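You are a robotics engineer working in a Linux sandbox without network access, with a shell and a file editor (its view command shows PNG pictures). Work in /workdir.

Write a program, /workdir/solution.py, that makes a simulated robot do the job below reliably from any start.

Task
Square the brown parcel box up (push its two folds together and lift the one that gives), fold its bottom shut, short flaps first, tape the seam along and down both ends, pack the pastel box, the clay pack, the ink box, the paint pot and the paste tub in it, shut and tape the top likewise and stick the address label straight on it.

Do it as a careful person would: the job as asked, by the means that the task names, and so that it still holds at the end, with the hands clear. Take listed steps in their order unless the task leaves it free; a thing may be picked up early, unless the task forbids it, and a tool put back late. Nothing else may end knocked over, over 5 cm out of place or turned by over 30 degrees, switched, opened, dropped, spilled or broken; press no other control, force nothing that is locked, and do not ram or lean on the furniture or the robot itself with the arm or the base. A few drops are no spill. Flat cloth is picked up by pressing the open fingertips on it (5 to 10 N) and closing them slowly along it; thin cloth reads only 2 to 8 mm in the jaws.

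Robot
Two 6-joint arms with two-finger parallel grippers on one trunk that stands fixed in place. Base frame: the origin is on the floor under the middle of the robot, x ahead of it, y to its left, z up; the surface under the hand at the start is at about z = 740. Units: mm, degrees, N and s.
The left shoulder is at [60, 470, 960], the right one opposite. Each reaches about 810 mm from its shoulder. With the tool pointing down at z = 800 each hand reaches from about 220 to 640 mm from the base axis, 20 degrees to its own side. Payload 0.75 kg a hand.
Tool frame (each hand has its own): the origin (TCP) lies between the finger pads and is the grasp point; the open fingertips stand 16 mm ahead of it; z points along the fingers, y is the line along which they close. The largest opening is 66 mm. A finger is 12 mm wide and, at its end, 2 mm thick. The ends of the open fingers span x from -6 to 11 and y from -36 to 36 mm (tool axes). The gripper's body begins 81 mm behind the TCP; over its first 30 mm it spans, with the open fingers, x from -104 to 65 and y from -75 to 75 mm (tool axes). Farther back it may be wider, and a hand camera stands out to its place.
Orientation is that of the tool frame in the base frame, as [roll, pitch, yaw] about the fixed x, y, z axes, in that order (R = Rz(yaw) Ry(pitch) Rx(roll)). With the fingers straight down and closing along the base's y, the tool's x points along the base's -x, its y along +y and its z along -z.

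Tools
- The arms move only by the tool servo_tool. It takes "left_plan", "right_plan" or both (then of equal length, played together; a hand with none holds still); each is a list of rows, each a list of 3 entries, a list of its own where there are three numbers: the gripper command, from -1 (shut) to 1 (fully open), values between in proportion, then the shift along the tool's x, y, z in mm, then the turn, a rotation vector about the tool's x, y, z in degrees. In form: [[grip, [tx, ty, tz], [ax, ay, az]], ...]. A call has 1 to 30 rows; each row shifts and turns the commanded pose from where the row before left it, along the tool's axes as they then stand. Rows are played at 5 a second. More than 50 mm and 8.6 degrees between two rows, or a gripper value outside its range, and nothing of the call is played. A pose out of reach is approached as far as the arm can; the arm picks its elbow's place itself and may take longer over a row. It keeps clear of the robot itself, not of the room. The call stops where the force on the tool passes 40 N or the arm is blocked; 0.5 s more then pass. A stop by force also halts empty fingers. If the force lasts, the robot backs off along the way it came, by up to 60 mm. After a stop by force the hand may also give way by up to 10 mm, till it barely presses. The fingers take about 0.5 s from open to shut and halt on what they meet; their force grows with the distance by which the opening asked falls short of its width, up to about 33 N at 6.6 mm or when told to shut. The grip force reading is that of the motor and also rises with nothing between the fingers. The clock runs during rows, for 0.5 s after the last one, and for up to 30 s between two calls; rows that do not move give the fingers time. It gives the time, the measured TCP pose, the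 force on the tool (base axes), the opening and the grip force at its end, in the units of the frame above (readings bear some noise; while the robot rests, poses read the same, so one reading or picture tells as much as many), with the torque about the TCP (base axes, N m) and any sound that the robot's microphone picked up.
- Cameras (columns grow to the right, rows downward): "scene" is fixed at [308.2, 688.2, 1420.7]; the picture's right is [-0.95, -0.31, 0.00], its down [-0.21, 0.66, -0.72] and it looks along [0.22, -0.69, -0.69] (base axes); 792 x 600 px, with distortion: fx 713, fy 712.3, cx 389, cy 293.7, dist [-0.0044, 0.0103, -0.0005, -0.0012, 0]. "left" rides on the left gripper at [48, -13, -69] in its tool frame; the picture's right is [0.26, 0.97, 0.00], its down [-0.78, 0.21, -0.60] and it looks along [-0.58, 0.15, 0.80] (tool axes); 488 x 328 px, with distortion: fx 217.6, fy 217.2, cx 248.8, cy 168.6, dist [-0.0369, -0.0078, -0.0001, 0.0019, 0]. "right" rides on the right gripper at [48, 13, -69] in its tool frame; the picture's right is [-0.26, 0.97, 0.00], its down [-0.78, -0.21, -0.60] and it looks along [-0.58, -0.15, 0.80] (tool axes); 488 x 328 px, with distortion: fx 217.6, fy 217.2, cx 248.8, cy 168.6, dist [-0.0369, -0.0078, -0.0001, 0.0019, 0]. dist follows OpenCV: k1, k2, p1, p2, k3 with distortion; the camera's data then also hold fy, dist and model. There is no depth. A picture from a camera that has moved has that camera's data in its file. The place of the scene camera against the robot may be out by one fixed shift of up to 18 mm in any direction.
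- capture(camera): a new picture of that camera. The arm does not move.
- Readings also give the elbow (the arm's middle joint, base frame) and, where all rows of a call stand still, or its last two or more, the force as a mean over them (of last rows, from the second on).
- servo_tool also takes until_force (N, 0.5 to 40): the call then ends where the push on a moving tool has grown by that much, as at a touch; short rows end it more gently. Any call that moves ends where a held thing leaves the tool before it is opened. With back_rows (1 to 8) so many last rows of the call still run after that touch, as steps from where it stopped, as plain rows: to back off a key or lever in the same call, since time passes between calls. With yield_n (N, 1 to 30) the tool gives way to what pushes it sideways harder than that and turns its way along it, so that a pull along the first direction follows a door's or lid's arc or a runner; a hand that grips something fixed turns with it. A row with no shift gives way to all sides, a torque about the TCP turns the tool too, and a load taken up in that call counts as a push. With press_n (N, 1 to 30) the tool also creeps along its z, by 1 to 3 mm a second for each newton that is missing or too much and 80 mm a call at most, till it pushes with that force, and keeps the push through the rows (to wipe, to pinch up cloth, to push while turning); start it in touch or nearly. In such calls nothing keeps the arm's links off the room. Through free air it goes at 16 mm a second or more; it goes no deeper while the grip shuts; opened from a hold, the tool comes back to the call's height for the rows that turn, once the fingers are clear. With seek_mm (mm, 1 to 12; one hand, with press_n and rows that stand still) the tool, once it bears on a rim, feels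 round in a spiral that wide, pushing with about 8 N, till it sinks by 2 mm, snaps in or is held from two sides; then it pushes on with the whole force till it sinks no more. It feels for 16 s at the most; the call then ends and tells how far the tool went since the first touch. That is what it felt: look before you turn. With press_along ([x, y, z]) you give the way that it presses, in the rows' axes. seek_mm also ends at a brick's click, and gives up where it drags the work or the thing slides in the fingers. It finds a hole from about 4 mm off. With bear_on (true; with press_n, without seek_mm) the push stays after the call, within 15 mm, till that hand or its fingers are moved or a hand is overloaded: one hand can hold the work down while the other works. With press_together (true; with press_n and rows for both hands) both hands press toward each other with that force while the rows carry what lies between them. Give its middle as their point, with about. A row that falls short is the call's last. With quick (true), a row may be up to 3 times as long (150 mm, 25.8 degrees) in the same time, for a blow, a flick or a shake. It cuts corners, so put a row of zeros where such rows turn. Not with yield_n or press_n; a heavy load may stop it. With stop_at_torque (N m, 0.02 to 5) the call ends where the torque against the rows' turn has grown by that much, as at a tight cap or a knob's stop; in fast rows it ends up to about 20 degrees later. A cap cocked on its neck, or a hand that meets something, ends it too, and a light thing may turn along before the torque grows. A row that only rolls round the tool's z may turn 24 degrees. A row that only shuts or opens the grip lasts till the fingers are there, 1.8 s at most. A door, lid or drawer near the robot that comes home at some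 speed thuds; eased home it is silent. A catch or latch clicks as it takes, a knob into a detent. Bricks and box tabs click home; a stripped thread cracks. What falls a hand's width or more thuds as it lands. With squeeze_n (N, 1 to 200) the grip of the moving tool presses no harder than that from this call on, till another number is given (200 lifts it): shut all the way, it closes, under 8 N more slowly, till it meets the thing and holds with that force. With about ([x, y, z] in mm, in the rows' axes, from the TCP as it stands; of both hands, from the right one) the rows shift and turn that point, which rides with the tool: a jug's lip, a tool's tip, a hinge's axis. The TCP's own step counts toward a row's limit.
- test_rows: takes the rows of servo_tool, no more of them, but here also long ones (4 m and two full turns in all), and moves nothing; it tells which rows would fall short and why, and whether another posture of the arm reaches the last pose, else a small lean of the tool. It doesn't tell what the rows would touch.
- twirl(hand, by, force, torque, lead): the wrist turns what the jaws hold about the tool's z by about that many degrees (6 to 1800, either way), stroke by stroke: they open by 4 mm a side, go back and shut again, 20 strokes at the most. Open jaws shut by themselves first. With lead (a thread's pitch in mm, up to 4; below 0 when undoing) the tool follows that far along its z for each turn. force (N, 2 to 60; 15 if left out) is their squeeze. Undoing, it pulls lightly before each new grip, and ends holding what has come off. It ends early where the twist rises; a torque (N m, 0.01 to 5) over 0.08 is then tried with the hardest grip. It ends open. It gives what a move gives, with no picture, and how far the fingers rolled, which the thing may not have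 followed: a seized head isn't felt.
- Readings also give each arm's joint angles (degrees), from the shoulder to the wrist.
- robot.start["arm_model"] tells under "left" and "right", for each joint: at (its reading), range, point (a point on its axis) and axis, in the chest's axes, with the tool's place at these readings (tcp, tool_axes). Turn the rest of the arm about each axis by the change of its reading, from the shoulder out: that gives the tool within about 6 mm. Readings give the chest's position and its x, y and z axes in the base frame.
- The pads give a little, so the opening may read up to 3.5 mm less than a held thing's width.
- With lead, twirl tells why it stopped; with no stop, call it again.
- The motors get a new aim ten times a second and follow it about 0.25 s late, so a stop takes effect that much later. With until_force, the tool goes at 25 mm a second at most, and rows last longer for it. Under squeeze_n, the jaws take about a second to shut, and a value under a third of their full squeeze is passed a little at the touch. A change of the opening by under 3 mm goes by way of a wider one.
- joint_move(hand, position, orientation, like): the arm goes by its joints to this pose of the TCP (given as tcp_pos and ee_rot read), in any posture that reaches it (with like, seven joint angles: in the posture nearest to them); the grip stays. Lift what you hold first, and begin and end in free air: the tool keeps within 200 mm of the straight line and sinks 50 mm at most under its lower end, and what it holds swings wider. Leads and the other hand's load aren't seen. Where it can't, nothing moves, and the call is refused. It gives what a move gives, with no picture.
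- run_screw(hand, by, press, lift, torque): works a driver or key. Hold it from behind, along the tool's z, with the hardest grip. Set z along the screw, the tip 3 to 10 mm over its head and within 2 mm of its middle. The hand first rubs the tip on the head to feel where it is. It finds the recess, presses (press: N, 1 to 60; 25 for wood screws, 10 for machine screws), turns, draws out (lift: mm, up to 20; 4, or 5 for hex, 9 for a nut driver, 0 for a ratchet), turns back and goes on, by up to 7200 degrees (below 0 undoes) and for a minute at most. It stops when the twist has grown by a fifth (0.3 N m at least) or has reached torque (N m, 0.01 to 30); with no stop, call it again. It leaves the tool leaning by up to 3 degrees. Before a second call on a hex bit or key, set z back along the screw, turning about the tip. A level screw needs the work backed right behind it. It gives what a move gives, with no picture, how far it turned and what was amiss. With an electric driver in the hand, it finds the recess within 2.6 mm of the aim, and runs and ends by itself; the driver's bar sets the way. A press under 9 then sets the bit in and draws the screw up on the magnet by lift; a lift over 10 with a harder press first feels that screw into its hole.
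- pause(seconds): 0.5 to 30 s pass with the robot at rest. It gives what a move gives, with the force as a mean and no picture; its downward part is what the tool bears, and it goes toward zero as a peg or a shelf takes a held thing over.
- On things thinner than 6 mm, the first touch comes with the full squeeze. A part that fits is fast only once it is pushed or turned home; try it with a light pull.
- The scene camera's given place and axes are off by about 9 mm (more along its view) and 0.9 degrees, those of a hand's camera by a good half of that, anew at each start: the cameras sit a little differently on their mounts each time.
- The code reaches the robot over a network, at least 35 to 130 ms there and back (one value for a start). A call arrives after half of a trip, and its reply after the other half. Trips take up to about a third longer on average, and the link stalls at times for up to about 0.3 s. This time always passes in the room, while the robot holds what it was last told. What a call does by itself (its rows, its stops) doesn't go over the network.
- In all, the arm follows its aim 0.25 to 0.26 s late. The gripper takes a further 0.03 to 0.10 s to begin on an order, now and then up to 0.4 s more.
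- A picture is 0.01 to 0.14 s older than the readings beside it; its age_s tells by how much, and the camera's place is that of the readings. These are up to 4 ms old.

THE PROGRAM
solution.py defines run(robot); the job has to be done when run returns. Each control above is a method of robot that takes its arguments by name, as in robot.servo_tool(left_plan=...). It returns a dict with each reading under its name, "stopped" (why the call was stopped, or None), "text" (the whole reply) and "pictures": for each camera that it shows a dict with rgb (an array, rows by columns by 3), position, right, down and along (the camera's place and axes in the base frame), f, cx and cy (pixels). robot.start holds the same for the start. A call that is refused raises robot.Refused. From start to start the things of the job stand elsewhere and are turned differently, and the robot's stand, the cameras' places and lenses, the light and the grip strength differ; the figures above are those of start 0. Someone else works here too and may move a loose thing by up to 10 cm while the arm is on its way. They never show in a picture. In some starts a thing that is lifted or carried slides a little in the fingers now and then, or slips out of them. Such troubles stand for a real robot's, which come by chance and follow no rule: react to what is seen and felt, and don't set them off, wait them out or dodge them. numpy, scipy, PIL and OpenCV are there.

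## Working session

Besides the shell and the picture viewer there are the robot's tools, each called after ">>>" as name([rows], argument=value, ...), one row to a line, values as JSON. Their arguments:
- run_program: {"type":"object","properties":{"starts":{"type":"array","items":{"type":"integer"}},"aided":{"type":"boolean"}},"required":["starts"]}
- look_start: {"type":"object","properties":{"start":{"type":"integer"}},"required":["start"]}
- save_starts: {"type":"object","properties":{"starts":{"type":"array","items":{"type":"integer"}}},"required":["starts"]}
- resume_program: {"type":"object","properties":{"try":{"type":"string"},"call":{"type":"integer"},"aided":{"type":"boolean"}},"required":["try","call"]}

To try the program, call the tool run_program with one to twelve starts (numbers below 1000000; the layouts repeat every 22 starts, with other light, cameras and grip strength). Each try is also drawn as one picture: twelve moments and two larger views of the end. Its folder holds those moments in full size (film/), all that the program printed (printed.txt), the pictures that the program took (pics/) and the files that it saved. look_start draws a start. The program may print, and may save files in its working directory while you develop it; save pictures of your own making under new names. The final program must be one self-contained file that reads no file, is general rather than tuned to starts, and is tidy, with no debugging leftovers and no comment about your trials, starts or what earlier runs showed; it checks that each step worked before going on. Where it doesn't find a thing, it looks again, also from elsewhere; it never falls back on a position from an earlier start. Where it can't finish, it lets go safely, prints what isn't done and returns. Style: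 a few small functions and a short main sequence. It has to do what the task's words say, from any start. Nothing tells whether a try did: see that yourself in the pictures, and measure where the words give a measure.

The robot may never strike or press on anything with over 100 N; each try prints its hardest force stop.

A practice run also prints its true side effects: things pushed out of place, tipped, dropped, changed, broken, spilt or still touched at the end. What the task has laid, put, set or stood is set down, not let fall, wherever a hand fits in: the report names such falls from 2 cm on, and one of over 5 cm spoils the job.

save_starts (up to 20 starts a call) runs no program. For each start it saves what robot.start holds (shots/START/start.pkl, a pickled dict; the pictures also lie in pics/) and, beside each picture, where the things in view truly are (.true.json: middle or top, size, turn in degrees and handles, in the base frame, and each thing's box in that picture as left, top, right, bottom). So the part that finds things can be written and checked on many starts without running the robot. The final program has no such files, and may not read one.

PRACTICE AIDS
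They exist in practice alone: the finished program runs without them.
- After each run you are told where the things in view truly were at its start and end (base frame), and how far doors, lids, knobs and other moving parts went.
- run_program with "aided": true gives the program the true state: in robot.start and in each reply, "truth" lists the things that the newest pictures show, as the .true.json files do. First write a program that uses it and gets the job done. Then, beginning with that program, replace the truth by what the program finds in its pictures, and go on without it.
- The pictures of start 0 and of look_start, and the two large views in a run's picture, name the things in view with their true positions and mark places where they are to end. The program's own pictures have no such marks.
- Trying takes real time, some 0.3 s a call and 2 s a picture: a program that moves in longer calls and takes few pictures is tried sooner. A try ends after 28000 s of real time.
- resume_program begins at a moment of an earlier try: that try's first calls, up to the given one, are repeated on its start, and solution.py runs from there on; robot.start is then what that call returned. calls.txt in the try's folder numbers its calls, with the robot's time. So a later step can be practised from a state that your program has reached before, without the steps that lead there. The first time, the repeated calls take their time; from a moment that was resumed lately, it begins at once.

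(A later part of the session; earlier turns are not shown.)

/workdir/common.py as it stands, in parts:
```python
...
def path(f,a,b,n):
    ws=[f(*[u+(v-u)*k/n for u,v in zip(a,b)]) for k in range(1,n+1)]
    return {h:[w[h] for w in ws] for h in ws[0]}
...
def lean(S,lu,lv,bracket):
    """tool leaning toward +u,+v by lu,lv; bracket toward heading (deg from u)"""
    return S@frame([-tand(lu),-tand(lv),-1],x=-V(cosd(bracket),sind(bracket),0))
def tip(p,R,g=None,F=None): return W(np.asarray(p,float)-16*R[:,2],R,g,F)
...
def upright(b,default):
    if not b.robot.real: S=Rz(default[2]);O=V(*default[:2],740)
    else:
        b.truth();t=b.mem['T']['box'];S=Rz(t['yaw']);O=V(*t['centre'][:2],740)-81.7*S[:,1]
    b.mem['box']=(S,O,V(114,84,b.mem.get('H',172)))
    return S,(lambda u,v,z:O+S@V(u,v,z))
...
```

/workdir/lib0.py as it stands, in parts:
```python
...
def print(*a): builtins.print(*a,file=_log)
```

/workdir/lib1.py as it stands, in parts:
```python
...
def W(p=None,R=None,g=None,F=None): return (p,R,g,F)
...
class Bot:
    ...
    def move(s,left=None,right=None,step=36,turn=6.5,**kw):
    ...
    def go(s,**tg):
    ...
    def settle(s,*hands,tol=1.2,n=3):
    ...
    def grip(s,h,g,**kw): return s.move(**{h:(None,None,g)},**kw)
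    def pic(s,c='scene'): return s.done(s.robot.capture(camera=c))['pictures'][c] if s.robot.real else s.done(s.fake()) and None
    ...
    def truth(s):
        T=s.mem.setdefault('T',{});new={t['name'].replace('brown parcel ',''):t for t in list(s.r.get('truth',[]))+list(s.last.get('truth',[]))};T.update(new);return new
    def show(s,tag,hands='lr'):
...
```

```bash
cd /workdir; cat common.py; cat solution.py
```

```text
from lib1 import *
def boxframe(b,default=(425,-25,823,-90)):
    t=b.truth().get('box inside') or b.mem['T']['box inside'] if b.robot.real else dict(top=default[:3],yaw=default[3])
    B=Rz(t['yaw']+90);O=V(*t['top'][:2],740)+B@V(40,0,0)
    return B,(lambda x,y,z:O+B@V(x,y,z))
def flapgrips(C,Q,th,splay=0,p=26,x=-98,s=12,g=None):
    out={}
    S=Q@Rx(90-th)
    for h,k in(('left',1),('right',-1)):
        T=S@Rz(-k*splay)
        out[h]=W(V(*C)+Q@V(0,k*110,0)+S@V(-42,k*1.7,s)+T@V(x+42,0,0),T@Ry(p-90)@DOWN,g)
    return out
def path(f,a,b,n):
    ws=[f(*[u+(v-u)*k/n for u,v in zip(a,b)]) for k in range(1,n+1)]
    return {h:[w[h] for w in ws] for h in ws[0]}
def ang(b,k='left wall'):
    T=b.truth()
    if k=='left wall':
        for n,f in(('left wall',0),('right wall',0),('back wall',1)):
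            if 'box '+n in T: return 180-T['box '+n]['now'] if f else T['box '+n]['now']
    return T.get('box '+k,{}).get('now')
def backgrip(C,Q,th,yaw,bend,roll,x=-100,y=-45,back=0,g=None):
    """C tube centre, Q lying->world"""
    T=Q@Ry(bend);H=V(*C)+Q@V(-46,-80*cosd(th),80*sind(th)+1.7)
    z=V(cosd(yaw),sind(yaw),0)
    return W(H+T@(V(x+46,y,0)-back*z),T@frame(z,y=roll*Z),g)
def slerp(A,B,t): return A@rv(logd(A.T@B)*t)
def longgrip(C,Q,th,side,y,bend,yaw=0,roll=-1,x=-100,back=0,g=None):
    """side +1 back flap, -1 front flap; bend outward"""
    T=Q@Ry(side*bend);H=V(*C)+Q@V(-46,-side*80*cosd(th),side*(80*sind(th)+1.7))
    z=V(cosd(yaw),sind(yaw),0)
    return W(H+T@(V(x+46,y,0)-back*z),T@frame(z,y=roll*Z),g)
def gunaxes(be=38): return np.array([[-cosd(be),0,sind(be)],[0,1,0],[-sind(be),0,-cosd(be)]]).T
def gun(p,lean,yaw=0,be=38,RO=V(192,-31,0)):
    G=gunaxes(be);Rg=Rz(yaw)@Ry(-lean)@np.array([-Z,X,-Y]).T
    return np.array(p,float)-Rg@RO,Rg@G.T
def tand(a): return math.tan(math.radians(a))
def lean(S,lu,lv,bracket):
    """tool leaning toward +u,+v by lu,lv; bracket toward heading (deg from u)"""
    return S@frame([-tand(lu),-tand(lv),-1],x=-V(cosd(bracket),sind(bracket),0))
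def tip(p,R,g=None,F=None): return W(np.asarray(p,float)-16*R[:,2],R,g,F)
def standing(b,default=(420,-60,-38)):
    if not b.robot.real: S=Rz(default[2]);O=V(*default[:2],740)
    else:
        b.truth();T=b.mem['T'];c=V(*T['box']['centre']);n=V(*T['box inside']['top']);a=T['box']['yaw']
        S=Rz((a+128)%180-128);k=np.sign((c-n)@S[:,1]);th=ang(b) or 90
        O=c-k*S[:,1]*81.7-k*S[:,0]*80*cosd(th)*(1 if n[2]>c[2] else -1);O[2]=740
    b.mem['box']=(S,O,V(114,84,b.mem.get('H',252)))
    return S,(lambda u,v,z:O+S@V(u,v,z))
def pad(p,R,out,g,F=None):
    """outer pad's tip at p; out = outward direction"""
    return W(np.asarray(p,float)-16*R[:,2]-np.sign(R[:,1]@out)*16.5*(g+1)*R[:,1],R,g,F)
def flapgrip(S,P,h,a,u=-80,r=58,pitch=50,back=0,g=None,F=None):
    """left hand on the near corner of the +v long flap folded by a; h hinge height"""
    T=S@Rx(a);z=V(sind(pitch),0,-cosd(pitch))
    return W(P(u,80,h)+T@(V(0,1.7,r)-back*z),T@frame(z,x=-Z),g,F)
def flapgrip(S,P,h,a,k=1,u=-82,r=60,pitch=50,back=0,g=None,F=None):
    T=S@Rx(k*a);z=V(sind(pitch),0,-cosd(pitch))
    return W(P(u,80*k,h)+T@(V(0,1.7*k,r)-back*z),T@frame(z,x=-Z),g,F)
def flapgrip(S,P,h,a,k=1,u=-82,r=60,pitch=50,back=0,g=None,F=None,roll=-1):
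    T=S@Rx(k*a);z=V(sind(pitch),0,-cosd(pitch))
    return W(P(u,80*k,h)+T@(V(0,1.7*k,r)-back*z),T@frame(z,x=roll*Z),g,F)

def gunaxes(be=47): return np.array([[cosd(be),0,sind(be)],[0,-1,0],[sind(be),0,-cosd(be)]]).T
def gun(p,lean,yaw=0,be=47,RO=V(198,-29,10)):
    G=gunaxes(be);Rg=Rz(yaw)@Ry(-lean)@np.array([-Z,X,-Y]).T
    return np.array(p,float)-Rg@RO,Rg@G.T
def safe(f):
    def run(robot):
        try: f(robot)
        except Exception as e:
            import traceback;print('EXC',repr(e)[:200],[(x.name,x.lineno) for x in traceback.extract_tb(e.__traceback__)[1:]])
    return run
def pinch(C,S,a,pitch,off=0,F=0):
    RL=S@frame([0,-cosd(pitch),-sind(pitch)],x=Z)@Rz(a);RR=Rz(-8)@frame([0,cosd(35),-sind(35)],x=Z);v=S[:,1];up=.5*Z*(F>0)
    return dict(left=tip(C+v*(83.4+off+6*sind(pitch)),RL,1,up-F*v),right=tip(C-v*(83.4+off+3),RR,-1,up+F*v))
def reachable(h,p,R,most=597):
    ax=unit(np.cross(Z,(SH[h]-p)*[1,1,0]))
    for a in range(0,40):
        S=rv(ax*a)@R
        if reach(h,p,S)<=most: break
    return S
def flap_point(half,H,a,r,off=0):
    """distance from the middle and height of a point on a flap's outer face"""
    return half-r*sind(a)+(3.4+off)*cosd(a),H+r*cosd(a)+(3.4+off)*sind(a)-7
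def fold_short(b,S,P,H,most=112,skew=12):
    u_,v_=S[:,0],S[:,1]
    RL=lean(S,-49,-8,-12);RR=lean(S,22,-22,90)
    def short(a,r=56,off=0,F=0):
        u,z=flap_point(110,H-4,a,r,off)
        return dict(left=tip(P(-u,-skew*.7,z),RL,-1,S@V(cosd(a),.15*skew/40,-sind(a))*F),right=tip(P(u,skew*.3,z),RR,-1,S@V(-cosd(a),-.15*skew/40,-sind(a))*F))
    b.go(left=tip(P(-160,-10,H+135),RL,-1),right=tip(P(138,0,H+110),RR,-1))
    b.move(**short(0,off=18));b.show('at')
    for a,F in((0,0),(12,3.5),(35,3.5),(60,3.5),(85,3.5),(most,3.5)): b.move(**short(a,F=F),step=8);b.show(a)
    b.move(right=[short(85,F=2)['right'],short(60)['right'],tip(P(60,-12,H+75),RR)],left=short(103,46,F=3.5)['left']);b.pic();b.show('short')
def fold_long(b,S,P,H):
    u_,v_=S[:,0],S[:,1]
    RH=lean(S,0,-3,90);RR=lean(S,30,-32,0);RL=lean(S,-35,-5,0)
    b.move(right=tip(P(16,-12,H+60),RH,1));b.settle('right');b.pic('right')
    b.move(right=[tip(P(15,-12,H+35),RH),tip(P(8,-12,H+15),RH,F=-2*Z),tip(P(4,-12,H-8),RH,F=-3*Z),tip(P(1,-12,H-28),RH,F=-5*Z)],step=8);b.pic('right');b.show('two')
    G=lambda a,**k:flapgrip(S,P,H-5,a,**k)
    b.move(left=[W(b.aim('left')[0]+S@V(-45,0,45),F=0*Z),W(b.aim('left')[0]+S@V(-90,0,70))]);b.pic('right');b.show('left out')
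    b.move(left=G(0,back=70,g=.6));b.move(left=G(0));b.grip('left',-1);b.move(left=G(0,F=-5*Z));b.show('grip')
    for a in (25,58): b.move(left=G(a,F=-7*Z-v_*2),turn=4);b.show(a)
    RL=lean(S,-25,15,0);RR=lean(S,15,-35,90)
    def long(a,r=58,off=0,F=0,u=10):
        v,z=flap_point(80,H,a,r,off)
        return dict(left=pad(P(-40,v,z),RL,v_,.5,S@V(0,-cosd(a),-sind(a))*F),right=tip(P(u,-v,z),RR,-1,S@V(0,cosd(a),-sind(a))*F))
    b.move(right=[tip(P(0,-15,H+15),RH,F=0*Z),tip(P(10,-20,H+105),RH)]);b.show('right out')
    b.move(left=G(62,F=-9*Z),right=tip(P(10,-110,H+105),RR,-1));b.move(right=long(0,off=18)['right']);b.show('at')
    for a,F in((0,0),(12,4),(35,4.5),(60,4.5),(80,4.5)): b.move(right=long(a,F=F)['right'],left=W(F=-9*Z-v_*F*cosd(a)*.7),step=8);b.show(a)
    b.move(right=long(92,F=8,u=45)['right'],step=8);b.show(92)
    b.move(left=G(52,F=0*Z));b.grip('left',-.5);b.move(left=G(42,back=50));b.show('left out')
    b.move(left=W(P(-150,60,H+120)));b.move(left=pad(P(-50,75,H+100),RL,v_,.5));b.move(left=long(30,off=15)['left']);b.show('at')
    for a,F in((35,0),(55,3),(75,4.5),(92,6)): b.move(left=long(a,F=F)['left'],step=8);b.show(a)
    b.move(left=tip(P(-40,0,H-4),lean(S,-25,0,0),F=-10*Z));b.show('across')
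    b.move(right=tip(P(50,-60,H+70),RR,F=0*Z));b.pic();b.show('held');b.pic('left')
def flapgrip(S,P,h,a,k=1,u=-91,r=54,pitch=68,back=0,g=None,F=None,roll=-1):
    T=S@Rx(k*a);z=V(sind(pitch),0,-cosd(pitch))
    return W(P(u,80*k,h)+T@(V(0,1.7*k,r)-back*z),T@frame(z,x=roll*Z),g,F)
def upright(b,default):
    if not b.robot.real: S=Rz(default[2]);O=V(*default[:2],740)
    else:
        b.truth();t=b.mem['T']['box'];S=Rz(t['yaw']);O=V(*t['centre'][:2],740)-81.7*S[:,1]
    b.mem['box']=(S,O,V(114,84,b.mem.get('H',172)))
    return S,(lambda u,v,z:O+S@V(u,v,z))
def shift(b,S,P,x,y,psi,F=6):
    C=P(0,0,55);S2=Rz(psi);D=V(x,y,795)
    b.go(**pinch(C+V(0,0,130),S,180,40,off=50))
    b.move(**pinch(C,S,180,40,off=15));b.move(**pinch(C,S,180,40),step=5);b.move(**pinch(C,S,180,40,F=F))
    b.move(**pinch(D,S2,180,40,F=F),step=10);b.settle('left','right',n=1);b.move(**pinch(D,S2,180,40,off=25),step=8);b.move(**pinch(D+190*Z,S2,180,40,off=50));b.pic();b.show('shifted')
def gun_grip(b):
    t=b.mem['T'].get('red tape gun') or dict(centre=[512,-384,769],yaw=1)
    Q=Rz(t['yaw']-1);return V(*t['centre'][:2],764)+Q@V(-46,-13,0),Q
def take_gun(b):
    p,Q=b.mem['gun']=gun_grip(b);RG=Q@gunaxes(5).T;A=b.A['right']
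    b.go(right=W(p+V(-30,0,200),Q@gunaxes(20).T,1))
    b.move(right=W(p+Q@V(-10,0,86),RG));b.settle('right');b.pic('right')
    b.move(right=W(p),step=12);b.settle('right');b.grip('right',-1);b.show('grip','r')
    b.move(right=[W(p+Q@V(120*(1-cosd(a)),0,200*sind(a))) for a in(15,30,45,60,70)],step=15)
    b.move(right=W(p+256*Z));b.move(right=W(p+256*Z,Q@gunaxes(25).T))
    G=gunaxes();A.at=G@V(198,-29,10);A.load=(2.2,G@V(90,10,0));b.pic();b.pic('right');b.show('gun','r')
def return_gun(b):
    p,Q=b.mem['gun'];A=b.A['right']
    b.move(right=W(p+256*Z,Q@gunaxes(47).T));b.move(right=W(p+136*Z,Q@gunaxes(30).T));b.move(right=W(p+66*Z))
    A.load=(0,0*Z);A.at=0*Z
    b.move(right=W(p+3*Z),step=8);b.grip('right',1);b.move(right=[W(p+Q@V(-30,0,66)),W(p+Q@V(-50,0,136))]);b.pic();b.show('returned','r');print(b.truth().get('red tape gun'))
def tape(b,S,P,H,first,l0,last):
    u_=S[:,0];psi=math.degrees(math.atan2(u_[1],u_[0]));A=b.A['right'];h=H+4
    def tg(tag):
        b.show(tag,'r');t=b.truth().get('red tape gun');O=P(0,0,0);p,R=b.pose('right')
        print('    roller read',(p+R@A.at-O)@S,'tilt',t and t['tilt'],'T',b.r['right_wrist_torque'])
    g=lambda u,z,l,F=None,v=8:W(*gun(P(u,v,h+z),l,psi),None,F)
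    b.go(right=W(*gun(P(170,-50,h+70),-8,psi)));b.move(right=g(145,30,0));b.pic();b.pic('left');tg('near')
    b.move(right=g(145,-first,l0),step=15);b.move(right=g(126,-first,l0),step=6)
    b.move(right=g(125,-first,l0,-4.5*u_),left=W(F=-12*Z+2*u_));b.pic();tg('wall')
    b.move(right=[g(125,-16,l0),g(124,9,-10,-1*u_),g(120,14,-10,0*Z),g(103,14,-10)],step=5);tg('over');b.move(right=[g(103,0,-10),g(103,0,-10,-12*Z),g(70,0,-5)],step=5);tg('12')
    b.move(right=[g(70,0,-5,-9*Z),g(40,0,0)],step=5);b.pic('left');tg('9')
    RL=lean(S,-10,40,-100)
    b.move(left=W(P(-60,0,h+54),F=0*Z))
    b.move(left=tip(P(-30,50,h+39),RL,0));b.move(left=tip(P(-30,48,h-8),RL,F=-10*Z),step=10)
    b.move(right=[g(40,0,0,-12*Z),g(-30,0,0)],step=6);tg('mid');b.move(right=g(-98,0,0),step=6);b.pic();tg('end')
    b.move(right=[g(-98,0,0,0*Z),g(-104,10,0),g(-112,8,50)],step=5,turn=4);tg('turned')
    b.move(right=[g(-130,-4,52,v=0),g(-130,-31,56,v=0)],step=5);tg('round')
    b.move(right=g(-125,-31,56,4.5*u_,0),left=W(F=-10*Z-2*u_));tg('wall')
    b.move(right=g(-125,-last,56,v=0),step=4);b.pic();tg('down')
    for l in (50,44,38,32,26):
        r=b.move(right=g(-125,-last-1,l,3*u_,0),turn=3)
        if 'snap' in r['text']: break
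    tg(l)
    b.move(right=g(-140,-last-3,l,0*Z),left=W(F=-10*Z),step=6);b.move(right=g(-150,-last+10,20),left=[W(F=0*Z),W(P(-30,110,h+54))]);b.move(right=g(-150,30,0,v=-40),left=W(V(330,280,1000)));b.pic()
    b.move(right=g(0,60,0,v=-150));b.pic();tg('free')
def camframe(h):
    s=1 if h=='right' else -1
    return V(48,13*s,-69),frame([-.58,-.15*s,.8],x=[-.26*s,.97,0])
def look(h,eye,target,up=0):
    """tool pose that puts the camera at eye, the target `up` degrees above the picture's middle"""
    c,K=camframe(h);best=None
    for a in range(0,360,10):
        R=frame(np.asarray(target,float)-eye,x=unit(np.cross(Z,np.asarray(target,float)-eye+1e-3*X)))@Rz(a)@Rx(-up)@K.T;p=eye-R@c
        q=ik(h,p,R)
        if q is None: continue
        m=min(604-reach(h,p,R),np.minimum(q-LO,HI-q).min(),q[4]-8,30)-abs(q[5])/100
        if best is None or m>best[0]: best=(m,p,R)
    return W(*best[1:],1)
def tape(b,S,P,H,first,l0,last,push=5.5):
    u_=S[:,0];psi=math.degrees(math.atan2(u_[1],u_[0]));A=b.A['right'];h=H+4;O=P(0,0,h);be=47;RO=V(198,-29,10)
    def rd(): p,R=b.pose('right');return (p+R@gunaxes(be)@RO-O)@S
    def tg(tag):
        t=b.truth().get('red tape gun');bx=b.truth().get('box',{})
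        print(f'#{b.n}',tag,'roller',rd().round(),'tilt',t and t['tilt'],'w',b.r['right_width'],'box',bx.get('centre'),bx.get('yaw'))
    g=lambda u,z,l,F=None,v=0:W(*gun(P(u,v,h+z),l,psi,be,RO),None,F)
    b.go(right=W(*gun(P(170,-50,h+70),-8,psi)));b.move(right=g(150,40,0));b.pic();tg('near')
    def measure():
        t=b.truth()['red tape gun'];a=t['tilt']-90;return (V(*t['centre'])-O)@S+V(-14,152*sind(a),-152),a
    for i in range(2*b.robot.real):
        m,a=measure();print('   measured',m,a);be+=a;p,R=b.pose('right');e=(O+S@m-p)@R@gunaxes(be)
        d=Rx(0)@e;L=np.hypot(d[0],d[2]);RO=V(L,-29,RO[2]+(m[1]-rd()[1] if i else 0)*0)
        RO=V(e[0],-29,e[2]);A.at=gunaxes(be)@RO;print('   RO',e,be)
        b.move(right=g(150,25,0));b.pic();b.pic('left');tg('near')
    b.move(right=g(150,-first,l0),step=15);b.move(right=g(128,-first,l0),step=6)
    b.move(right=g(125,-first,l0,-push*u_),left=W(F=-12*Z+3*u_));b.pic();tg('wall')
    b.move(right=g(125,-26,l0),step=4);tg('up');wall=rd()[0]
    for z in range(-22,30,4):
        b.move(right=g(125,z,l0));tg(z)
        if rd()[0]<wall-8: break
    b.pic();b.pic('left');u,_,z0=rd();z0-=3
    b.move(right=g(u-3,z0,l0,-8*Z-1*u_),left=W(F=-12*Z));tg('on top')
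    b.move(right=g(65,z0,5,-12*Z),step=5);b.pic();b.pic('left');tg('65')
    b.move(right=g(35,z0,8,-10*Z),step=5);b.pic();b.pic('left');tg('35')
    RL=lean(S,-10,40,-100)
    b.move(left=W(P(-60,0,h+54),F=0*Z))
    b.move(left=tip(P(-30,50,h+39),RL,0));b.move(left=tip(P(-30,48,h-8),RL,F=-10*Z),step=10)
    b.move(right=g(-80,z0,12,-10*Z),step=6);b.pic();tg('mid');top=rd()[2]
    for u in range(-88,-170,-7):
        b.move(right=g(u,z0,14,-7*Z));tg(u);assert not b.last['stopped']
        if rd()[2]<top-5: break
    b.pic();b.pic('left');e=rd()[0]
    b.move(right=[g(e-3,top-3,14,0*Z),g(e-10,top,52)],step=5,turn=4);b.pic();tg('turned')
    b.move(right=g(e-12,top-25,56,v=0),step=5);b.pic();tg('round')
    b.move(right=g(e-5,top-25,56,5*u_,0),left=W(F=-10*Z-2*u_));b.pic();tg('wall')
    b.move(right=g(e-5,top-last,56,v=0),step=4);b.pic();tg('down')
    for l in (50,44,38,32,26):
        r=b.move(right=g(e-5,top-last-1,l,3*u_,0),turn=3)
        if 'snap' in r['text']: break
    tg(l)
    b.move(right=g(-145,top-last,l,0*Z),left=W(F=-10*Z),step=6);b.move(right=g(-155,top-last+10,20),left=[W(F=0*Z),W(P(-30,110,h+54))]);b.move(right=g(-155,40,0,v=-40),left=W(V(330,280,1000)));b.pic()
    b.move(right=g(0,70,0,v=-150));b.pic();tg('free')
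def tape(b,S,P,H,l0=-6):
    u_=S[:,0];psi=math.degrees(math.atan2(u_[1],u_[0]));A=b.A['right'];h=H+4;O=P(0,0,h);be=47;RO=V(198,-29,10);off=np.zeros(3);said=['']
    def rd(): p,R=b.pose('right');return (p+R@gunaxes(be)@RO-O)@S
    def tg(tag):
        t=b.truth().get('red tape gun');bx=b.truth().get('box',{})
        print(f'#{b.n}',tag,'roller',rd().round(),'true',t and measure()[0].round(),'off',off.round(),'tilt',t and t['tilt'],'w',b.r['right_width'],'box',bx.get('centre'),bx.get('yaw'))
    g=lambda u,z,l,F=None,v=0:W(*gun(O+S@(V(u,v,z)+off),l,psi,be,RO),None,F)
    def measure():
        t=b.truth()['red tape gun'];a=t['tilt']-90;return (V(*t['centre'])-O)@S+V(-50,150*sind(a),-150),a
    def roll(u,z,l,n=None,F=0,step=6,**k):
        """n: index of the pressed axis"""
        t=V(u,0,z);f=np.zeros(3)
        if n is not None: off[n]=0;t[n]=rd()[n];f[n]=F
        r=b.move(right=g(t[0],t[2],l,S@f),step=step,**k);said[0]+=r['text'];assert not r['stopped']
        e=t-rd()
        if n is not None: e[n]=0
        off[:]=np.clip(off+.6*e*V(.5,1,1),-20,20);return rd()
    b.go(right=W(*gun(P(170,-50,h+70),-8,psi)));b.move(right=g(140,30,0));b.pic();tg('near')
    for i in range(2*b.robot.real):
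        m,a=measure();be+=a;p,R=b.pose('right');e=(O+S@m-p)@R@gunaxes(be)
        RO=V(e[0],-29,e[2]);A.at=gunaxes(be)@RO;print('   RO',e,be)
        roll(140,22,0);b.pic();b.pic('left');tg('near')
    roll(140,-46,l0,step=15);roll(125,-46,l0);roll(105,-46,l0,left=W(F=-12*Z+2*u_));tg('at')
    for i in range(2): roll(0,-46,l0,0,-3.5);tg('wall')
    b.pic()
    for z in (-34,-22): roll(0,z,l0,0,-3.5,step=4);tg('up')
    wall=rd()[0];off[0]=0
    for z in range(-12,30,4):
        b.move(right=g(wall-24,z,l0,0*Z));tg(z)
        if rd()[0]<wall-12: break
    b.pic();b.pic('left');u,_,z0=rd();u=min(u,wall-24)
    b.move(right=g(u,z0-12,l0,0*Z),left=W(F=-12*Z),step=4);tg('landed')
    for t,l in((0,l0),(.3,-3),(.65,1),(1,3)): roll(u+(42-u)*t,0,l,2,-7);tg('top')
    b.pic();b.pic('left')
    RL=lean(S,-10,40,-100)
    b.move(left=W(P(-60,0,h+54),F=0*Z))
    b.move(left=tip(P(-30,50,h+39),RL,0));b.move(left=tip(P(-30,48,h-8),RL,F=-10*Z),step=10)
    for u in (10,-20,-50,-80): roll(u,0,8,2,-7);tg('top')
    b.pic();top=rd()[2]
    for u in range(-88,-150,-8):
        b.move(right=g(u,top,12));tg(u)
        if rd()[2]<top-5: break
    b.pic();e=rd()[0];off[:]=0
    b.move(right=[g(e-3,top-8,12,0*Z),g(e-8,top-8,52)],step=5,turn=4);b.pic();tg('turned')
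    roll(e-8,top-26,56);roll(e-8,top-26,56);b.pic();tg('round')
    roll(e+10,top-26,56,left=W(F=-10*Z-2*u_));tg('at')
    for z in (26,26,38,50): roll(0,top-z,56,0,3.5,step=4);tg('wall')
    b.pic()
    for l in (50,44,38,32,26):
        said[0]='';roll(0,top-50,l,0,3,turn=3);tg(l)
        if 'snap' in said[0]: break
    e=rd()[0];off[:]=0
    b.move(right=g(e-20,top-50,l,0*Z),left=W(F=-10*Z),step=6);b.move(right=g(-155,-35,20),left=[W(F=0*Z),W(P(-30,110,h+54))]);b.move(right=g(-155,40,0,v=-40),left=W(V(330,280,1000)));b.pic()
    b.move(right=g(0,70,0,v=-150));b.pic();tg('free')
def return_gun(b):
    p,Q=b.mem['gun'];A=b.A['right'];p=p+Q@V(-8,0,0)
    b.go(right=W(p+Q@V(20,0,240),Q@gunaxes(15).T));b.move(right=W(p+Q@V(30,0,135)));b.pic()
    A.load=(0,0*Z);A.at=0*Z
    b.move(right=[W(p+Q@V(200*(1-cosd(a)),0,3+200*sind(a))) for a in(30,20,10,0)],step=10);b.show('down','r');b.grip('right',1);b.move(right=[W(p+Q@V(-15,0,66)),W(p+Q@V(-30,0,160))]);b.pic();b.show('returned','r');print(b.truth().get('red tape gun'))
import sys,time; sys.path.insert(0,'/workdir')
from common import *
@safe
def run(robot):
    b=Bot(robot,('076_start33',545));b.mem['H']=95
    S,P=upright(b,(400,-27,-32));print(P(0,0,0))
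    def tg(tag):
        b.pic();b.pic('right');b.show(tag,'r');t=b.truth().get('address label');p,R=b.pose('right')
        if t: print('   ',t['centre'],t['size'],t['yaw'],t['tilt'],t['foot_top_z'])
    d=X;e=V(622,-180,815);pitch=20
    R=frame(d*cosd(pitch)-Z*sind(pitch),y=-Z)
    b.go(right=W(V(480,-260,1000),R,-.3))
    b.move(right=[W(e-60*d+45*Z,R),W(e-45*d+8*Z)]);b.settle('right');tg('before')
    b.move(right=W(e+5*Z+1*d),step=8);b.settle('right');tg('in')
    b.grip('right',-1);tg('grip')
    b.move(right=W(e-15*d+12*Z),step=5);tg('pull')
    b.move(right=W(e-50*d+25*Z),step=8);tg('pull')
    b.move(right=W(e-110*d+60*Z),step=10);tg('pull')
    b.move(right=W(e-140*d+140*Z),step=20);tg('free')
    R=frame(S[:,0]*cosd(25)-Z*sind(25),y=-Z)
    b.go(right=W(P(-57,-41,190),R));tg('above')
```

```bash
cd /workdir; for r in 036 037 038 040 043 061 062; do echo "=== $r"; cat runs/${r}_start33/solution.py; done; cat d.sh lg.sh last.sh mont.py cam.py dry.py
```

```text
=== 036
import sys,time; sys.path.insert(0,'/workdir')
from lib1 import *
def boxframe(b):
    t=b.truth().get('box inside') or b.mem['T']['box inside'] if b.robot.real else dict(top=[425,-25,823],yaw=-90)
    B=Rz(t['yaw']+90);O=V(*t['top'][:2],740)+B@V(40,0,0)
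    return B,(lambda x,y,z:O+B@V(x,y,z))
def run(robot):
    b=Bot(robot);b.pic()
    la,ra,h=19,24,2.5
    B,P=boxframe(b);x=-8
    RL=B@Rx(-la)@Rz(-90)@DOWN;tl=RL@V(6,0,16)
    RR=B@Rx(ra)@Rz(90)@DOWN;tr=RR@V(6,0,16)
    b.move(left=W(P(x,134,130)-tl,RL,-1),right=W(P(x,-294,130)-tr,RR,-1))
    b.move(left=W(P(x,126,20)-tl,RL),right=W(P(x,-294,20)-tr,RR));b.settle('left','right')
    b.move(left=W(P(x,126,-8)-tl),right=W(P(x,-294,-4)-tr),step=4)
    dl=b.pose('left')[0][2]+tl[2]-740;dr=b.pose('right')[0][2]+tr[2]-740;print('---',la,ra,h,round(dl,1),round(dr,1));b.show('down')
    b.move(right=W(P(x,-293,dr+h+2)-tr))
    b.move(right=W(P(x,-275,dr+h)-tr),step=3);b.settle('right');b.show('touch')
    b.move(right=W(F=B@V(0,7,-1)),left=W(F=B@V(0,-6,-3)));b.show('sq')
    for a,F in((6,11),(11,10),(18,6),(28,3),(40,1.5),(52,1),(62,1)):
        b.move(right=W(P(x,-115-160*cosd(a),dr+h+160*(sind(a)-sind(2)))-tr,F=B@V(0,F,0)),left=W(F=B@V(0,1-F,-F/2)),step=6);b.show(f'up{a}')
    b.pic()
    b.move(right=W(P(x,-135-160*cosd(45),160*sind(45))-tr,F=V(0,0,0)),left=W(F=V(0,0,0)),step=12);b.show('back')
    b.move(right=W(P(x,-300,120)-tr),step=12);b.show('back')
    b.move(right=W(P(x,-300,220)-tr),left=W(P(x,170,150)-tl));b.show('rel');b.pause(3);b.show('rest');b.pic()
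=== 037
import sys,time; sys.path.insert(0,'/workdir')
from common import *
def run(robot):
    b=Bot(robot,('036_start33',26))
    B,P=boxframe(b);x=-8
    RL=B@Rz(-22)@Ry(-48)@DOWN;tl=RL@V(6,0,16)
    RR=B@Rx(24)@Rz(90)@DOWN;tr=RR@V(-6,0,16)
    b.move(left=W(P(-150,-30,130)-tl,RL),right=W(P(x,-290,60)-tr,RR))
    b.move(left=W(P(-140,-50,30)-tl),right=W(P(x,-282,20)-tr));b.settle('left','right')
    b.move(left=[W(P(-114,-60,12)-tl),W(P(-112,-60,-6)-tl,F=V(0,0,-3))],step=6);b.show('pin');b.pic('left')
    def fold(a):
        if a<=80: return P(x,-112-160*cosd(a)-3,3+160*sind(a)-20)-tr
        return P(x,-110-140*cosd(a)-3.4*sind(a),3.4+140*sind(a)-3.4*cosd(a))-tr
    b.move(right=W(fold(13),F=B@V(0,4,0)),step=6);b.show('touch')
    for a,F in((25,3),(40,2),(60,1.5),(80,1),(100,1),(112,1)):
        b.move(right=W(fold(a),F=B@V(0,F,0)),step=10);b.show(f'up{a}')
    for a in (118,124):
        b.move(right=W(fold(60),F=V(0,0,0)),step=15);b.show('back')
        b.move(right=[W(fold(90)),W(fold(a),F=B@V(0,1,0))],step=15);b.show(f'up{a}')
    b.move(right=[W(fold(95),F=V(0,0,0)),W(fold(60))],step=15);b.show('back');b.pause(5);b.show('wait')
    b.move(right=W(P(x,-260,220)-tr),left=[W(P(-116,-60,15)-tl,F=V(0,0,0)),W(P(-160,-40,60)-tl)],step=20);b.show('rel');b.pic('left');b.pic()
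=== 038
import sys,time; sys.path.insert(0,'/workdir')
from common import *
def run(robot):
    b=Bot(robot,('037_start33',48))
    B,P=boxframe(b,(437,-19,823,-88));th=58.5
    C=P(0,-80*cosd(th),3.4+80*sind(th))
    g=lambda C,Q,bend=20,**k:backgrip(C,Q,th,10,bend,-1,y=0,**k)
    b.move(right=W(P(-130,-260,240)),left=W(P(-160,60,200)))
    w=g(C,B,back=55,g=1)
    b.go(right=W(w[0]+V(0,0,50),w[1],1),left=W(V(330,250,930),frame([.6,-1,-.5],y=[1,1,0]),1))
    b.move(right=W(w[0]-V(0,0,20)));b.move(right=W(g(C,B)[0]-V(0,0,18)),step=12);b.show('in');b.pic('right')
    b.move(right=g(C,B),step=5);b.grip('right',-1);b.pic('left');b.show('grip')
    Q1=np.array([-Z,X,-Y]).T
    b.move(right=g(C+V(-10,0,50),B));b.show('lift')
    for t,c in((.33,(460,-60,925)),(.66,(440,-60,930)),(1,(430,-50,900))):
        b.move(right=[g(c,slerp(B,Q1,t))],turn=4);b.show(f'{t}');print(b.truth().get('box'))
    b.pic('left');b.pic()
    b.move(right=g((430,-50,863),Q1,bend=5),step=5);b.show('down');print(b.truth().get('box'))
    b.grip('right',.6);b.show('open');b.move(right=g((430,-50,863),Q1,bend=5,back=70));b.pic('left');b.show('out');print(b.truth().get('box'))
=== 040
import sys,time; sys.path.insert(0,'/workdir')
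from common import *
def run(robot):
    b=Bot(robot,('038_start33',63))
    Q=np.array([-Z,X,-Y]).T;C=V(412,-44,866)
    L=lambda C,th,bend=8,**k:longgrip(C,Q,th,-1,-80,bend,**k)
    R=lambda C,th,bend=8,**k:longgrip(C,Q,th,1,-2,bend,yaw=10,**k)
    b.move(right=R(C-V(0,0,6),70))
    w=L(C,70,0);l=L(C,70,8)
    b.go(left=W(w[0]+V(0,0,70),l[1],.6));b.settle('left');b.pic('left')
    b.move(left=W(w[0]-V(0,0,4)),step=12);b.show('in');b.grip('left',-1);b.show('grip')
    C=V(400,-20,890)
    b.move(left=L(C,70),right=R(C,70));b.show('up');last=70
    for top in (135,148,160,170):
        b.move(**path(lambda t:dict(left=L(C,t),right=R(C,t)),[last],[top],6),step=15);b.pic();b.show(f'sh{top}')
        b.move(**path(lambda t:dict(left=L(C,t),right=R(C,t)),[top],[90],6),step=15);b.show('90');last=90
        b.grip('left',.6);b.show('open');b.pause(3);b.show('rest');b.pause(20);b.show('rest')
        if top<165: b.grip('left',-1)
    D=C-V(0,0,30)
    b.move(left=L(D,90,back=70),right=R(D,90));b.grip('right',.6);b.move(right=R(D,90,back=70));b.pause(20);b.pic();b.show('end')
=== 043
import sys,time; sys.path.insert(0,'/workdir')
from common import *
def run(robot):
    b=Bot(robot,('040_start33',81))
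    Q=np.array([-Z,X,-Y]).T;C=V(400,-20,890)
    L=lambda C,Q,bend=8,**k:longgrip(C,Q,90,-1,-80,bend,**k)
    R=lambda C,Q,bend=8,**k:longgrip(C,Q,90,1,-2,bend,yaw=10,**k)
    b.move(left=[L(C,Q,back=70),W(V(320,200,1050))])
    Q=Rz(-38)@Q;C=V(412,-55,885)
    b.move(right=R(C,Q),turn=4);b.move(right=R(C-V(0,0,28),Q),step=8);b.grip('right',.6);b.move(right=R(C,Q,back=60));b.pic();b.show('down')
    S,P=standing(b);print(P(0,0,0),S[:,0]*100)
    RL=lean(S,-30,-8,90);RR=lean(S,28,-24,90)
    def short(a,r=58,off=0,F=0):
        u=110-r*sind(a)+(3.4+off)*cosd(a);z=168+r*cosd(a)+(3.4+off)*sind(a)-5
        return dict(left=tip(P(-u,0,z),RL,-1,S@V(cosd(a),0,-sind(a))*F),right=tip(P(u,0,z),RR,-1,S@V(-cosd(a),0,-sind(a))*F))
    b.go(left=tip(P(-150,0,290),RL,-1),right=tip(P(145,0,265),RR,-1))
    b.move(**short(0,off=20));b.show('at')
    b.move(**short(0,off=0),step=8);b.show(0)
    for a in (10,20,35,50,70,90,110):
        b.move(**short(a,F=4),step=8);b.show(a)
    for a,r in ((125,52),(140,48),(155,45),(170,45)):
        b.move(**short(a,r,F=4),step=8);b.show(a)
    b.pic()
    b.move(**path(short,[170,45],[50,58],6));b.pause(2);b.pic();b.show('short')
=== 061
import sys,time; sys.path.insert(0,'/workdir')
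from common import *
def pinch(C,S,a,pitch,off=0,F=0):
    RL=S@frame([0,-cosd(pitch),-sind(pitch)],x=Z)@Rz(a);RR=Rz(-8)@frame([0,cosd(35),-sind(35)],x=Z);v=S[:,1];up=.5*Z*(F>0)
    return dict(left=tip(C+v*(83.4+off+6*sind(pitch)),RL,1,up-F*v),right=tip(C-v*(83.4+off+3),RR,-1,up+F*v))
@safe
def run(robot):
    b=Bot(robot,('060_start33',218));b.mem['H']=176
    A=b.A['right']
    def tg(tag):
        b.show(tag,'r');t=b.truth().get('red tape gun')
        if t: print('    gun',t['centre'],t['yaw'],t['tilt'])
    b.pic()
    S,P=standing(b,(428,-73,-38));print(P(0,0,0))
    C=P(-35,0,100)
    b.go(right=W(V(370,-250,1000),frame([0,.5,-1],x=Y),-1))
    b.go(**pinch(C+V(-10,0,90),S,0,40,off=30))
    b.move(**pinch(C,S,0,40,off=15));b.settle('left','right');b.show('at')
    b.move(**pinch(C,S,0,40,off=0),step=5);b.move(**pinch(C,S,0,40,F=8));b.pic();b.show('pinch')
    D=V(425,-25,740+165)
    b.move(**pinch(C+55*Z,S,0,40,F=8),step=15);b.pic();b.show('lift')
    S2=Rz(-28)
    b.move(**pinch(D,S2,0,0,F=8),step=15,turn=4);b.pic();b.show('level')
    for a in range(45,181,45):
        b.move(**path(lambda a:pinch(D,S2,a,0,F=8),[a-45],[a],6),turn=7.6);b.pic();b.show(a)
    b.move(**pinch(D-40*Z,S2,180,35,F=8),step=15,turn=4);b.show('pitch')
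    b.move(**pinch(D-96*Z,S2,180,35,F=8),step=8);b.pic();b.show('down')
    b.move(**pinch(D-96*Z,S2,180,35,off=25),step=8);b.move(**pinch(D+30*Z,S2,180,35,off=60));b.pic();b.show('free');print(b.truth().get('box'))
=== 062
import sys,time; sys.path.insert(0,'/workdir')
from common import *
R0=np.diag([1.,-1,-1])
GOODS={'pastel box':(100,52,22,12,180,(48,-20,126,27,-3)),'clay pack':(85,40,28,14,180,(-56,-28,47,31,4)),'ink box':(42,42,55,16,90,(-3,-49,90,20,0)),'paint pot':(40,40,46,16,15,(-33,46,-87,26,-3)),'paste tub':(46,46,36,14,15,(28,53,-105,30,0))}
@safe
def run(robot):
    b=Bot(robot,('061_start33',246));b.mem['H']=172
    S=Rz(-32);C=V(398.7,-9.3,740+60);S2=Rz(-25);D=V(382,26,800)
    b.move(**pinch(C+35*S[:,0],S,180,40,off=15));b.move(**pinch(C+35*S[:,0],S,180,40),step=5);b.move(**pinch(C+35*S[:,0],S,180,40,F=5))
    b.move(**pinch(D+35*S2[:,0]-8*Z,S2,180,40,F=5),step=10);b.move(**pinch(D+35*S2[:,0]-8*Z,S2,180,40,off=25),step=8);b.move(**pinch(D+160*Z,S2,180,40,off=50));b.pic();b.show('shifted')
    b.go(right=W(V(300,-330,1000),DOWN));b.go(left=W(V(330,330,1000),DOWN))
    if not b.robot.real: b.mem['T']['box'].update(centre=list(D+81.7*S2[:,1]),yaw=-25)
    T=b.mem['T']
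    for name,(l,w,h,depth,sym,(u,v,a,p,r)) in GOODS.items():
        b.pic();b.truth()
        t=T['box'];S=Rz(t['yaw']);O=V(*t['centre'][:2],740)-81.7*S[:,1];print('box',O,t['yaw'],t['tilt'])
        Rp=S@Rz(a)@Rx(r)@Ry(p)@R0;q1=ik('left',O+S@V(u,v,100),Rp)
        t=T[name];top=V(*t['centre'])+h/2*Z;C=[]
        for k in range(0,360,sym):
            R=Rz(t['yaw']+k)@Ry(p)@R0;g=top-depth*Z-14*R[:,2];q=ik('left',g+200*Z,R)
            if q is None or reach('left',g+200*Z,R)>595: continue
            cam=g+R@V(52,-13,-60);d=min([max(np.hypot(*(V(*T[n]['centre'])-cam)[:2])-45,cam[2]-T[n]['centre'][2]-GOODS[n][2]/2) for n in GOODS if n!=name])
            C.append((abs(q[5]-q1[5])/30-min(d,20)+100*(abs(q[5])>165)+100*(q[4]<15),k,R,g,d,q))
        _,k,R,g,d,q=min(C,key=lambda c:c[0]);print(name,k,d,q,q1)
        b.go(left=W(g+200*Z,R,1));b.move(left=W(g+90*Z));b.settle('left');b.pic('left');b.move(left=W(g),step=15);b.settle('left');b.grip('left',-1);b.show('grip','l')
        b.move(left=W(g+200*Z));b.pic();b.truth();pp,RR=b.pose('left');print('   in hand',(V(*T[name]['centre'])-pp)@RR,(top-h/2*Z-g)@R,T[name]['tilt'])
        at=lambda f,z:O+S@V(u*f,v*f,15+z+h-depth)-14*Rp[:,2]
        b.move(left=W(g+225*Z));b.go(left=W(at(.6,180),reachable('left',at(.6,180),Rp)));b.settle('left');b.pic('left')
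        b.move(left=[W(at(.6,130),reachable('left',at(.6,130),Rp)),W(at(.8,90),Rp),W(at(.9,50))],step=15);b.show('in','l');b.move(left=W(at(1,0)),step=8);b.settle('left',n=1);b.pic();b.pic('left');b.show('low','l');print('   ',(V(*T[name]['centre'])-O)@S-h/2*Z,T[name]['tilt'])
        b.grip('left',min(1,(w+12)/33-1));b.move(left=[W(at(.97,30)),W(at(.9,50)),W(at(.75,90)),W(at(.6,130),reachable('left',at(.6,130),Rp)),W(at(.6,175),reachable('left',at(.6,175),Rp))],step=15);b.pic('left');b.show('out','l');print('   ',(V(*T[name]['centre'])-O)@S-h/2*Z,T[name]['tilt'])
    b.go(left=W(V(330,330,1000),DOWN));b.pic();b.show('end')
#!/bin/bash
cd /workdir; python3 dry.py $1 2>&1 | grep -v '^#\|^    ' | awk '!/OUT OF/ || !(n++%8)' | head -${2:-20}
#!/bin/bash
R=${1:-$(/workdir/last.sh)}
cat $R/log.txt | sed 's/ \(bb\|bt\|fb\|ft\|lb\|lt\|rb\|rt\)-\?[01]\b//g; s/ w66//g; s/ w0//g; s/ rw[0-9]*//; s/ t[0-9][0-9]* l:/ l:/' | grep -v 'stopped: touch'
#!/bin/bash
ls -d /workdir/runs/* | sort | tail -1
import sys,cv2,numpy as np,glob,os
# mont.py out cols scale files...
out,cols,sc=sys.argv[1],int(sys.argv[2]),float(sys.argv[3])
ims=[]
for f in sys.argv[4:]:
    crop=None
    if ':' in f: f,c=f.split(':'); crop=[int(x) for x in c.split(',')]
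    im=cv2.imread(f)
    if crop: im=im[crop[1]:crop[3],crop[0]:crop[2]]
    im=cv2.resize(im,None,fx=sc,fy=sc,interpolation=cv2.INTER_CUBIC if sc>1 else cv2.INTER_AREA)
    cv2.putText(im,os.path.basename(f)[:-4],(4,14),0,0.5,(0,255,255),1)
    ims.append(im)
H=max(i.shape[0] for i in ims);W=max(i.shape[1] for i in ims)
rows=-(-len(ims)//cols)
M=np.zeros((rows*H,cols*W,3),np.uint8)
for k,i in enumerate(ims): M[k//cols*H:k//cols*H+i.shape[0],k%cols*W:k%cols*W+i.shape[1]]=i
cv2.imwrite(out,M)
import numpy as np, cv2, json
def load(f):
    f=f[:-4] if f.endswith('.png') else f
    c=json.load(open(f+'.json'))
    c={k:(np.array(v,float) if isinstance(v,list) else v) for k,v in c.items()}
    c['rgb']=cv2.imread(f+'.png')[:,:,::-1].copy()
    return c
def axes(c): return np.array([c['right'],c['down'],c['along']],float)
def proj(c,P):
    q=(np.asarray(P,float)-c['position'])@axes(c).T
    z=np.maximum(q[...,2],1e-3)
    x,y=q[...,0]/z,q[...,1]/z
    k1,k2,p1,p2,k3=c['dist'];r2=np.minimum(x*x+y*y,3.0);d=1+k1*r2+k2*r2*r2+k3*r2**3
    return np.stack([c['f']*(x*d+2*p1*x*y+p2*(r2+2*x*x))+c['cx'],c['fy']*(y*d+p1*(r2+2*y*y)+2*p2*x*y)+c['cy']],-1)
def ray(c,uv):
    uv=np.asarray(uv,float)
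    K=np.array([[c['f'],0,c['cx']],[0,c['fy'],c['cy']],[0,0,1]])
    n=cv2.undistortPoints(uv.reshape(-1,1,2),K,np.array(c['dist'],float)).reshape(-1,2)
    d=np.c_[n,np.ones(len(n))]@axes(c)
    return (d/np.linalg.norm(d,axis=1,keepdims=True)).reshape(uv.shape[:-1]+(3,))
def onz(c,uv,z):
    d=ray(c,uv); return c['position']+d*((z-c['position'][2])/d[...,2:])
def top(c,z,x0,x1,y0,y1,s=2,grid=50):
    # rows: x decreasing, cols: y decreasing
    X,Y=np.meshgrid(np.arange(x1,x0,-1/s),np.arange(y1,y0,-1/s),indexing='ij')
    uv=proj(c,np.stack([X,Y,np.full_like(X,z)],-1)).astype(np.float32)
    im=cv2.remap(c['rgb'][:,:,::-1],uv[...,0],uv[...,1],cv2.INTER_CUBIC).copy()
    if grid:
        ov=im.copy()
        for x in range(int(np.ceil(x0/grid)*grid),int(x1),grid):
            r=int((x1-x)*s);cv2.line(ov,(0,r),(im.shape[1],r),(255,255,0),1);cv2.putText(im,str(x),(0,r-2),0,.4,(0,255,255));cv2.putText(ov,str(x),(0,r-2),0,.4,(0,255,255))
        for y in range(int(np.ceil(y0/grid)*grid),int(y1),grid):
            r=int((y1-y)*s);cv2.line(ov,(r,0),(r,im.shape[0]),(255,255,0),1);cv2.putText(im,str(y),(r+2,10),0,.4,(0,255,255));cv2.putText(ov,str(y),(r+2,10),0,.4,(0,255,255))
        im=cv2.addWeighted(im,.7,ov,.3,0)
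    return im
import sys,importlib;sys.path.insert(0,'/workdir')
import lib1,solution
solution.run(lib1.Dry(int(sys.argv[1]) if len(sys.argv)>1 else 33))
```

View /workdir/start0/pics/000_scene.png

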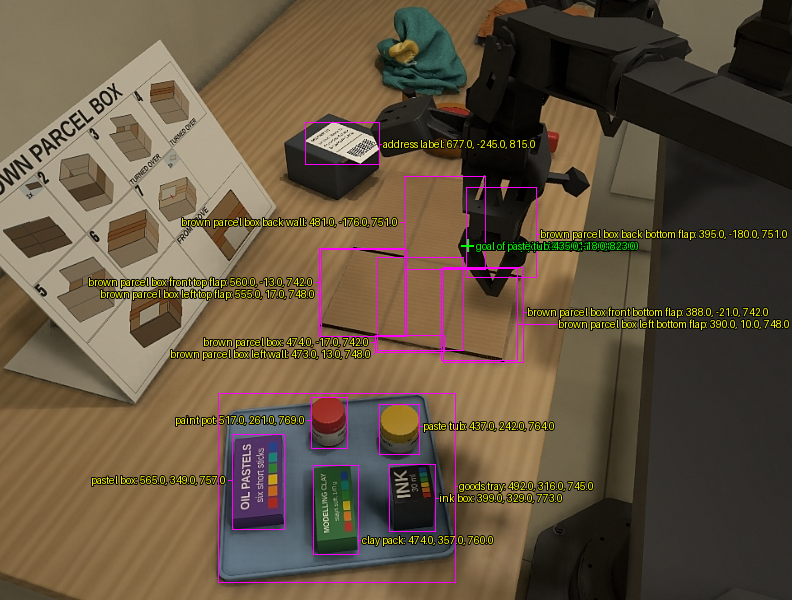

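```bash
cd /workdir; ls runs/077_start33/pics | tail -6; cat runs/077_start33/log.txt | tail -8; cd runs/077_start33/pics; python3 /workdir/mont.py /workdir/v/a.png 2 1.3 $(ls *scene.png | tail -1):200,80,688,408 $(ls *right.png | tail -1)
```

```text
652_right.json
652_right.png
654_scene.json
654_scene.png
655_right.json
655_right.png
#564 pull t910 r:[574 -180 843] e[2 0 3] F[4 3 -4] w0 | box[444 44 787] y-32 t90 bb90 bt90 ft90 lt90 lw90 rt90 rw90
    [628.0, -179.0, 832.0] [76.0, 114.0, 0.0] -90.0 18 [815.0, 849.0]
#567 pull t913 r:[513 -180 879] e[1 0 4] F[3 2 -4] w0 | box[444 44 787] y-32 t90 bb90 bt90 ft90 lt90 lw90 rt90 rw90
    [562.0, -179.0, 856.0] [76.0, 114.0, 0.0] -90.0 34 [827.0, 885.0]
#570 free t915 r:[484 -181 959] e[2 -1 4] F[3 4 -2] w0 | box[444 44 787] y-32 t90 bb90 bt90 ft90 lt90 lw90 rt90 rw90
    [533.0, -182.0, 935.0] [76.0, 114.0, 0.0] -90.0 34 [905.0, 964.0]
#573 above t919 r:[331 -29 940] e[0 3 10] F[-3 -6 0] w0 | box[444 44 787] y-32 t90 bb90 bt90 ft90 lt90 lw90 rt90 rw90
    [371.0, -54.0, 912.0] [76.0, 114.0, 0.0] -122.0 39 [879.0, 946.0]
```

View /workdir/v/a.png

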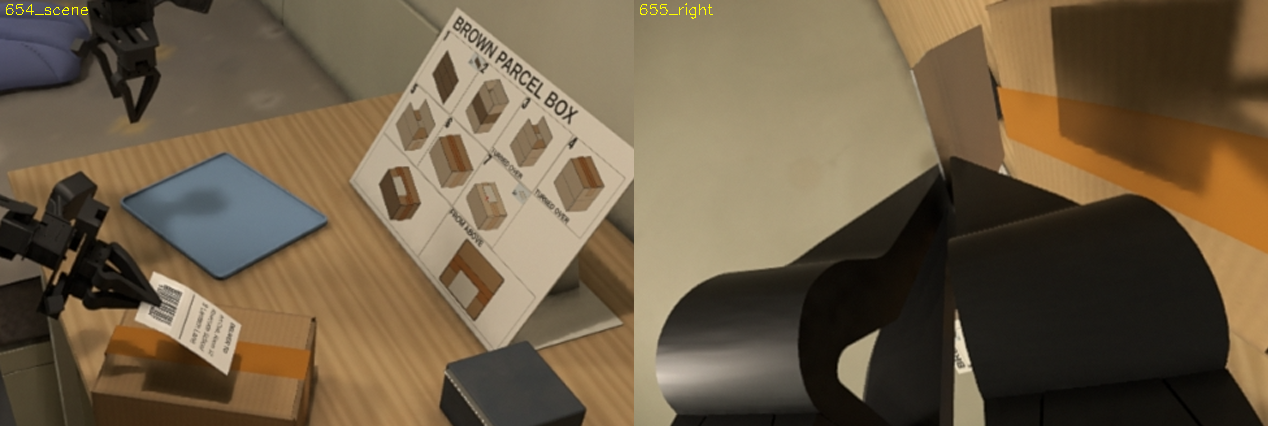

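```bash
cd /workdir; cat > solution.py <<'E'
import sys,time; sys.path.insert(0,'/workdir')
from common import *
@safe
def run(robot):
    b=Bot(robot,('077_start33',573));b.mem['H']=95
    S,P=upright(b,(400,-27,-32));print(P(0,0,0));O=P(0,0,95);h=95;u_=S[:,0]
    def tg(tag):
        b.pic();b.show(tag);t=b.truth().get('address label')
        if t: print('   ',(V(*t['centre'])-O)@S,t['size'],t['yaw'],t['tilt'],t['foot_top_z'],{k:v for k,v in t.items() if k not in('centre','size','yaw','tilt','foot_top_z','name','box')})
    v=-39
    RL=lean(S,5,32,0)
    b.move(right=W(P(-33,v,h+80)),step=10);b.settle('right');tg('hang')
    b.go(left=tip(P(70,40,h+90),RL,-1))
    b.move(right=W(P(-35,v,h+60)),step=5);tg('touch')
    b.move(right=W(P(-46,v,h+40)),step=5);tg('lower')
    b.move(left=tip(P(45,v,h+25),RL));b.move(left=tip(P(45,v,h-4),RL,F=-4*Z),step=6);tg('press')
    b.move(right=W(P(-56,v,h+16)),step=5);tg('lower')
    b.move(left=tip(P(-5,v,h-4),RL),step=8);tg('wipe')
    b.grip('right',-.6);tg('open')
    b.move(right=W(P(-70,v,h+14)),step=4);tg('back')
    b.move(right=W(P(-100,v,h+20)),step=6);tg('back')
    b.move(right=W(P(-130,v-30,h+80)));tg('away')
    b.move(left=tip(P(-50,v,h-4),RL),step=8);tg('wipe')
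    b.move(left=tip(P(-50,v,h+60),RL,F=0*Z));b.pic('left');tg('done')
E
./d.sh 33
```

```text
[400. -27. 740.]
OUT OF REACH go left [486.  -23.6 938.5] 660.3036690408168
EXC RuntimeError('reach') [('run', 13), ('go', 120)]
```

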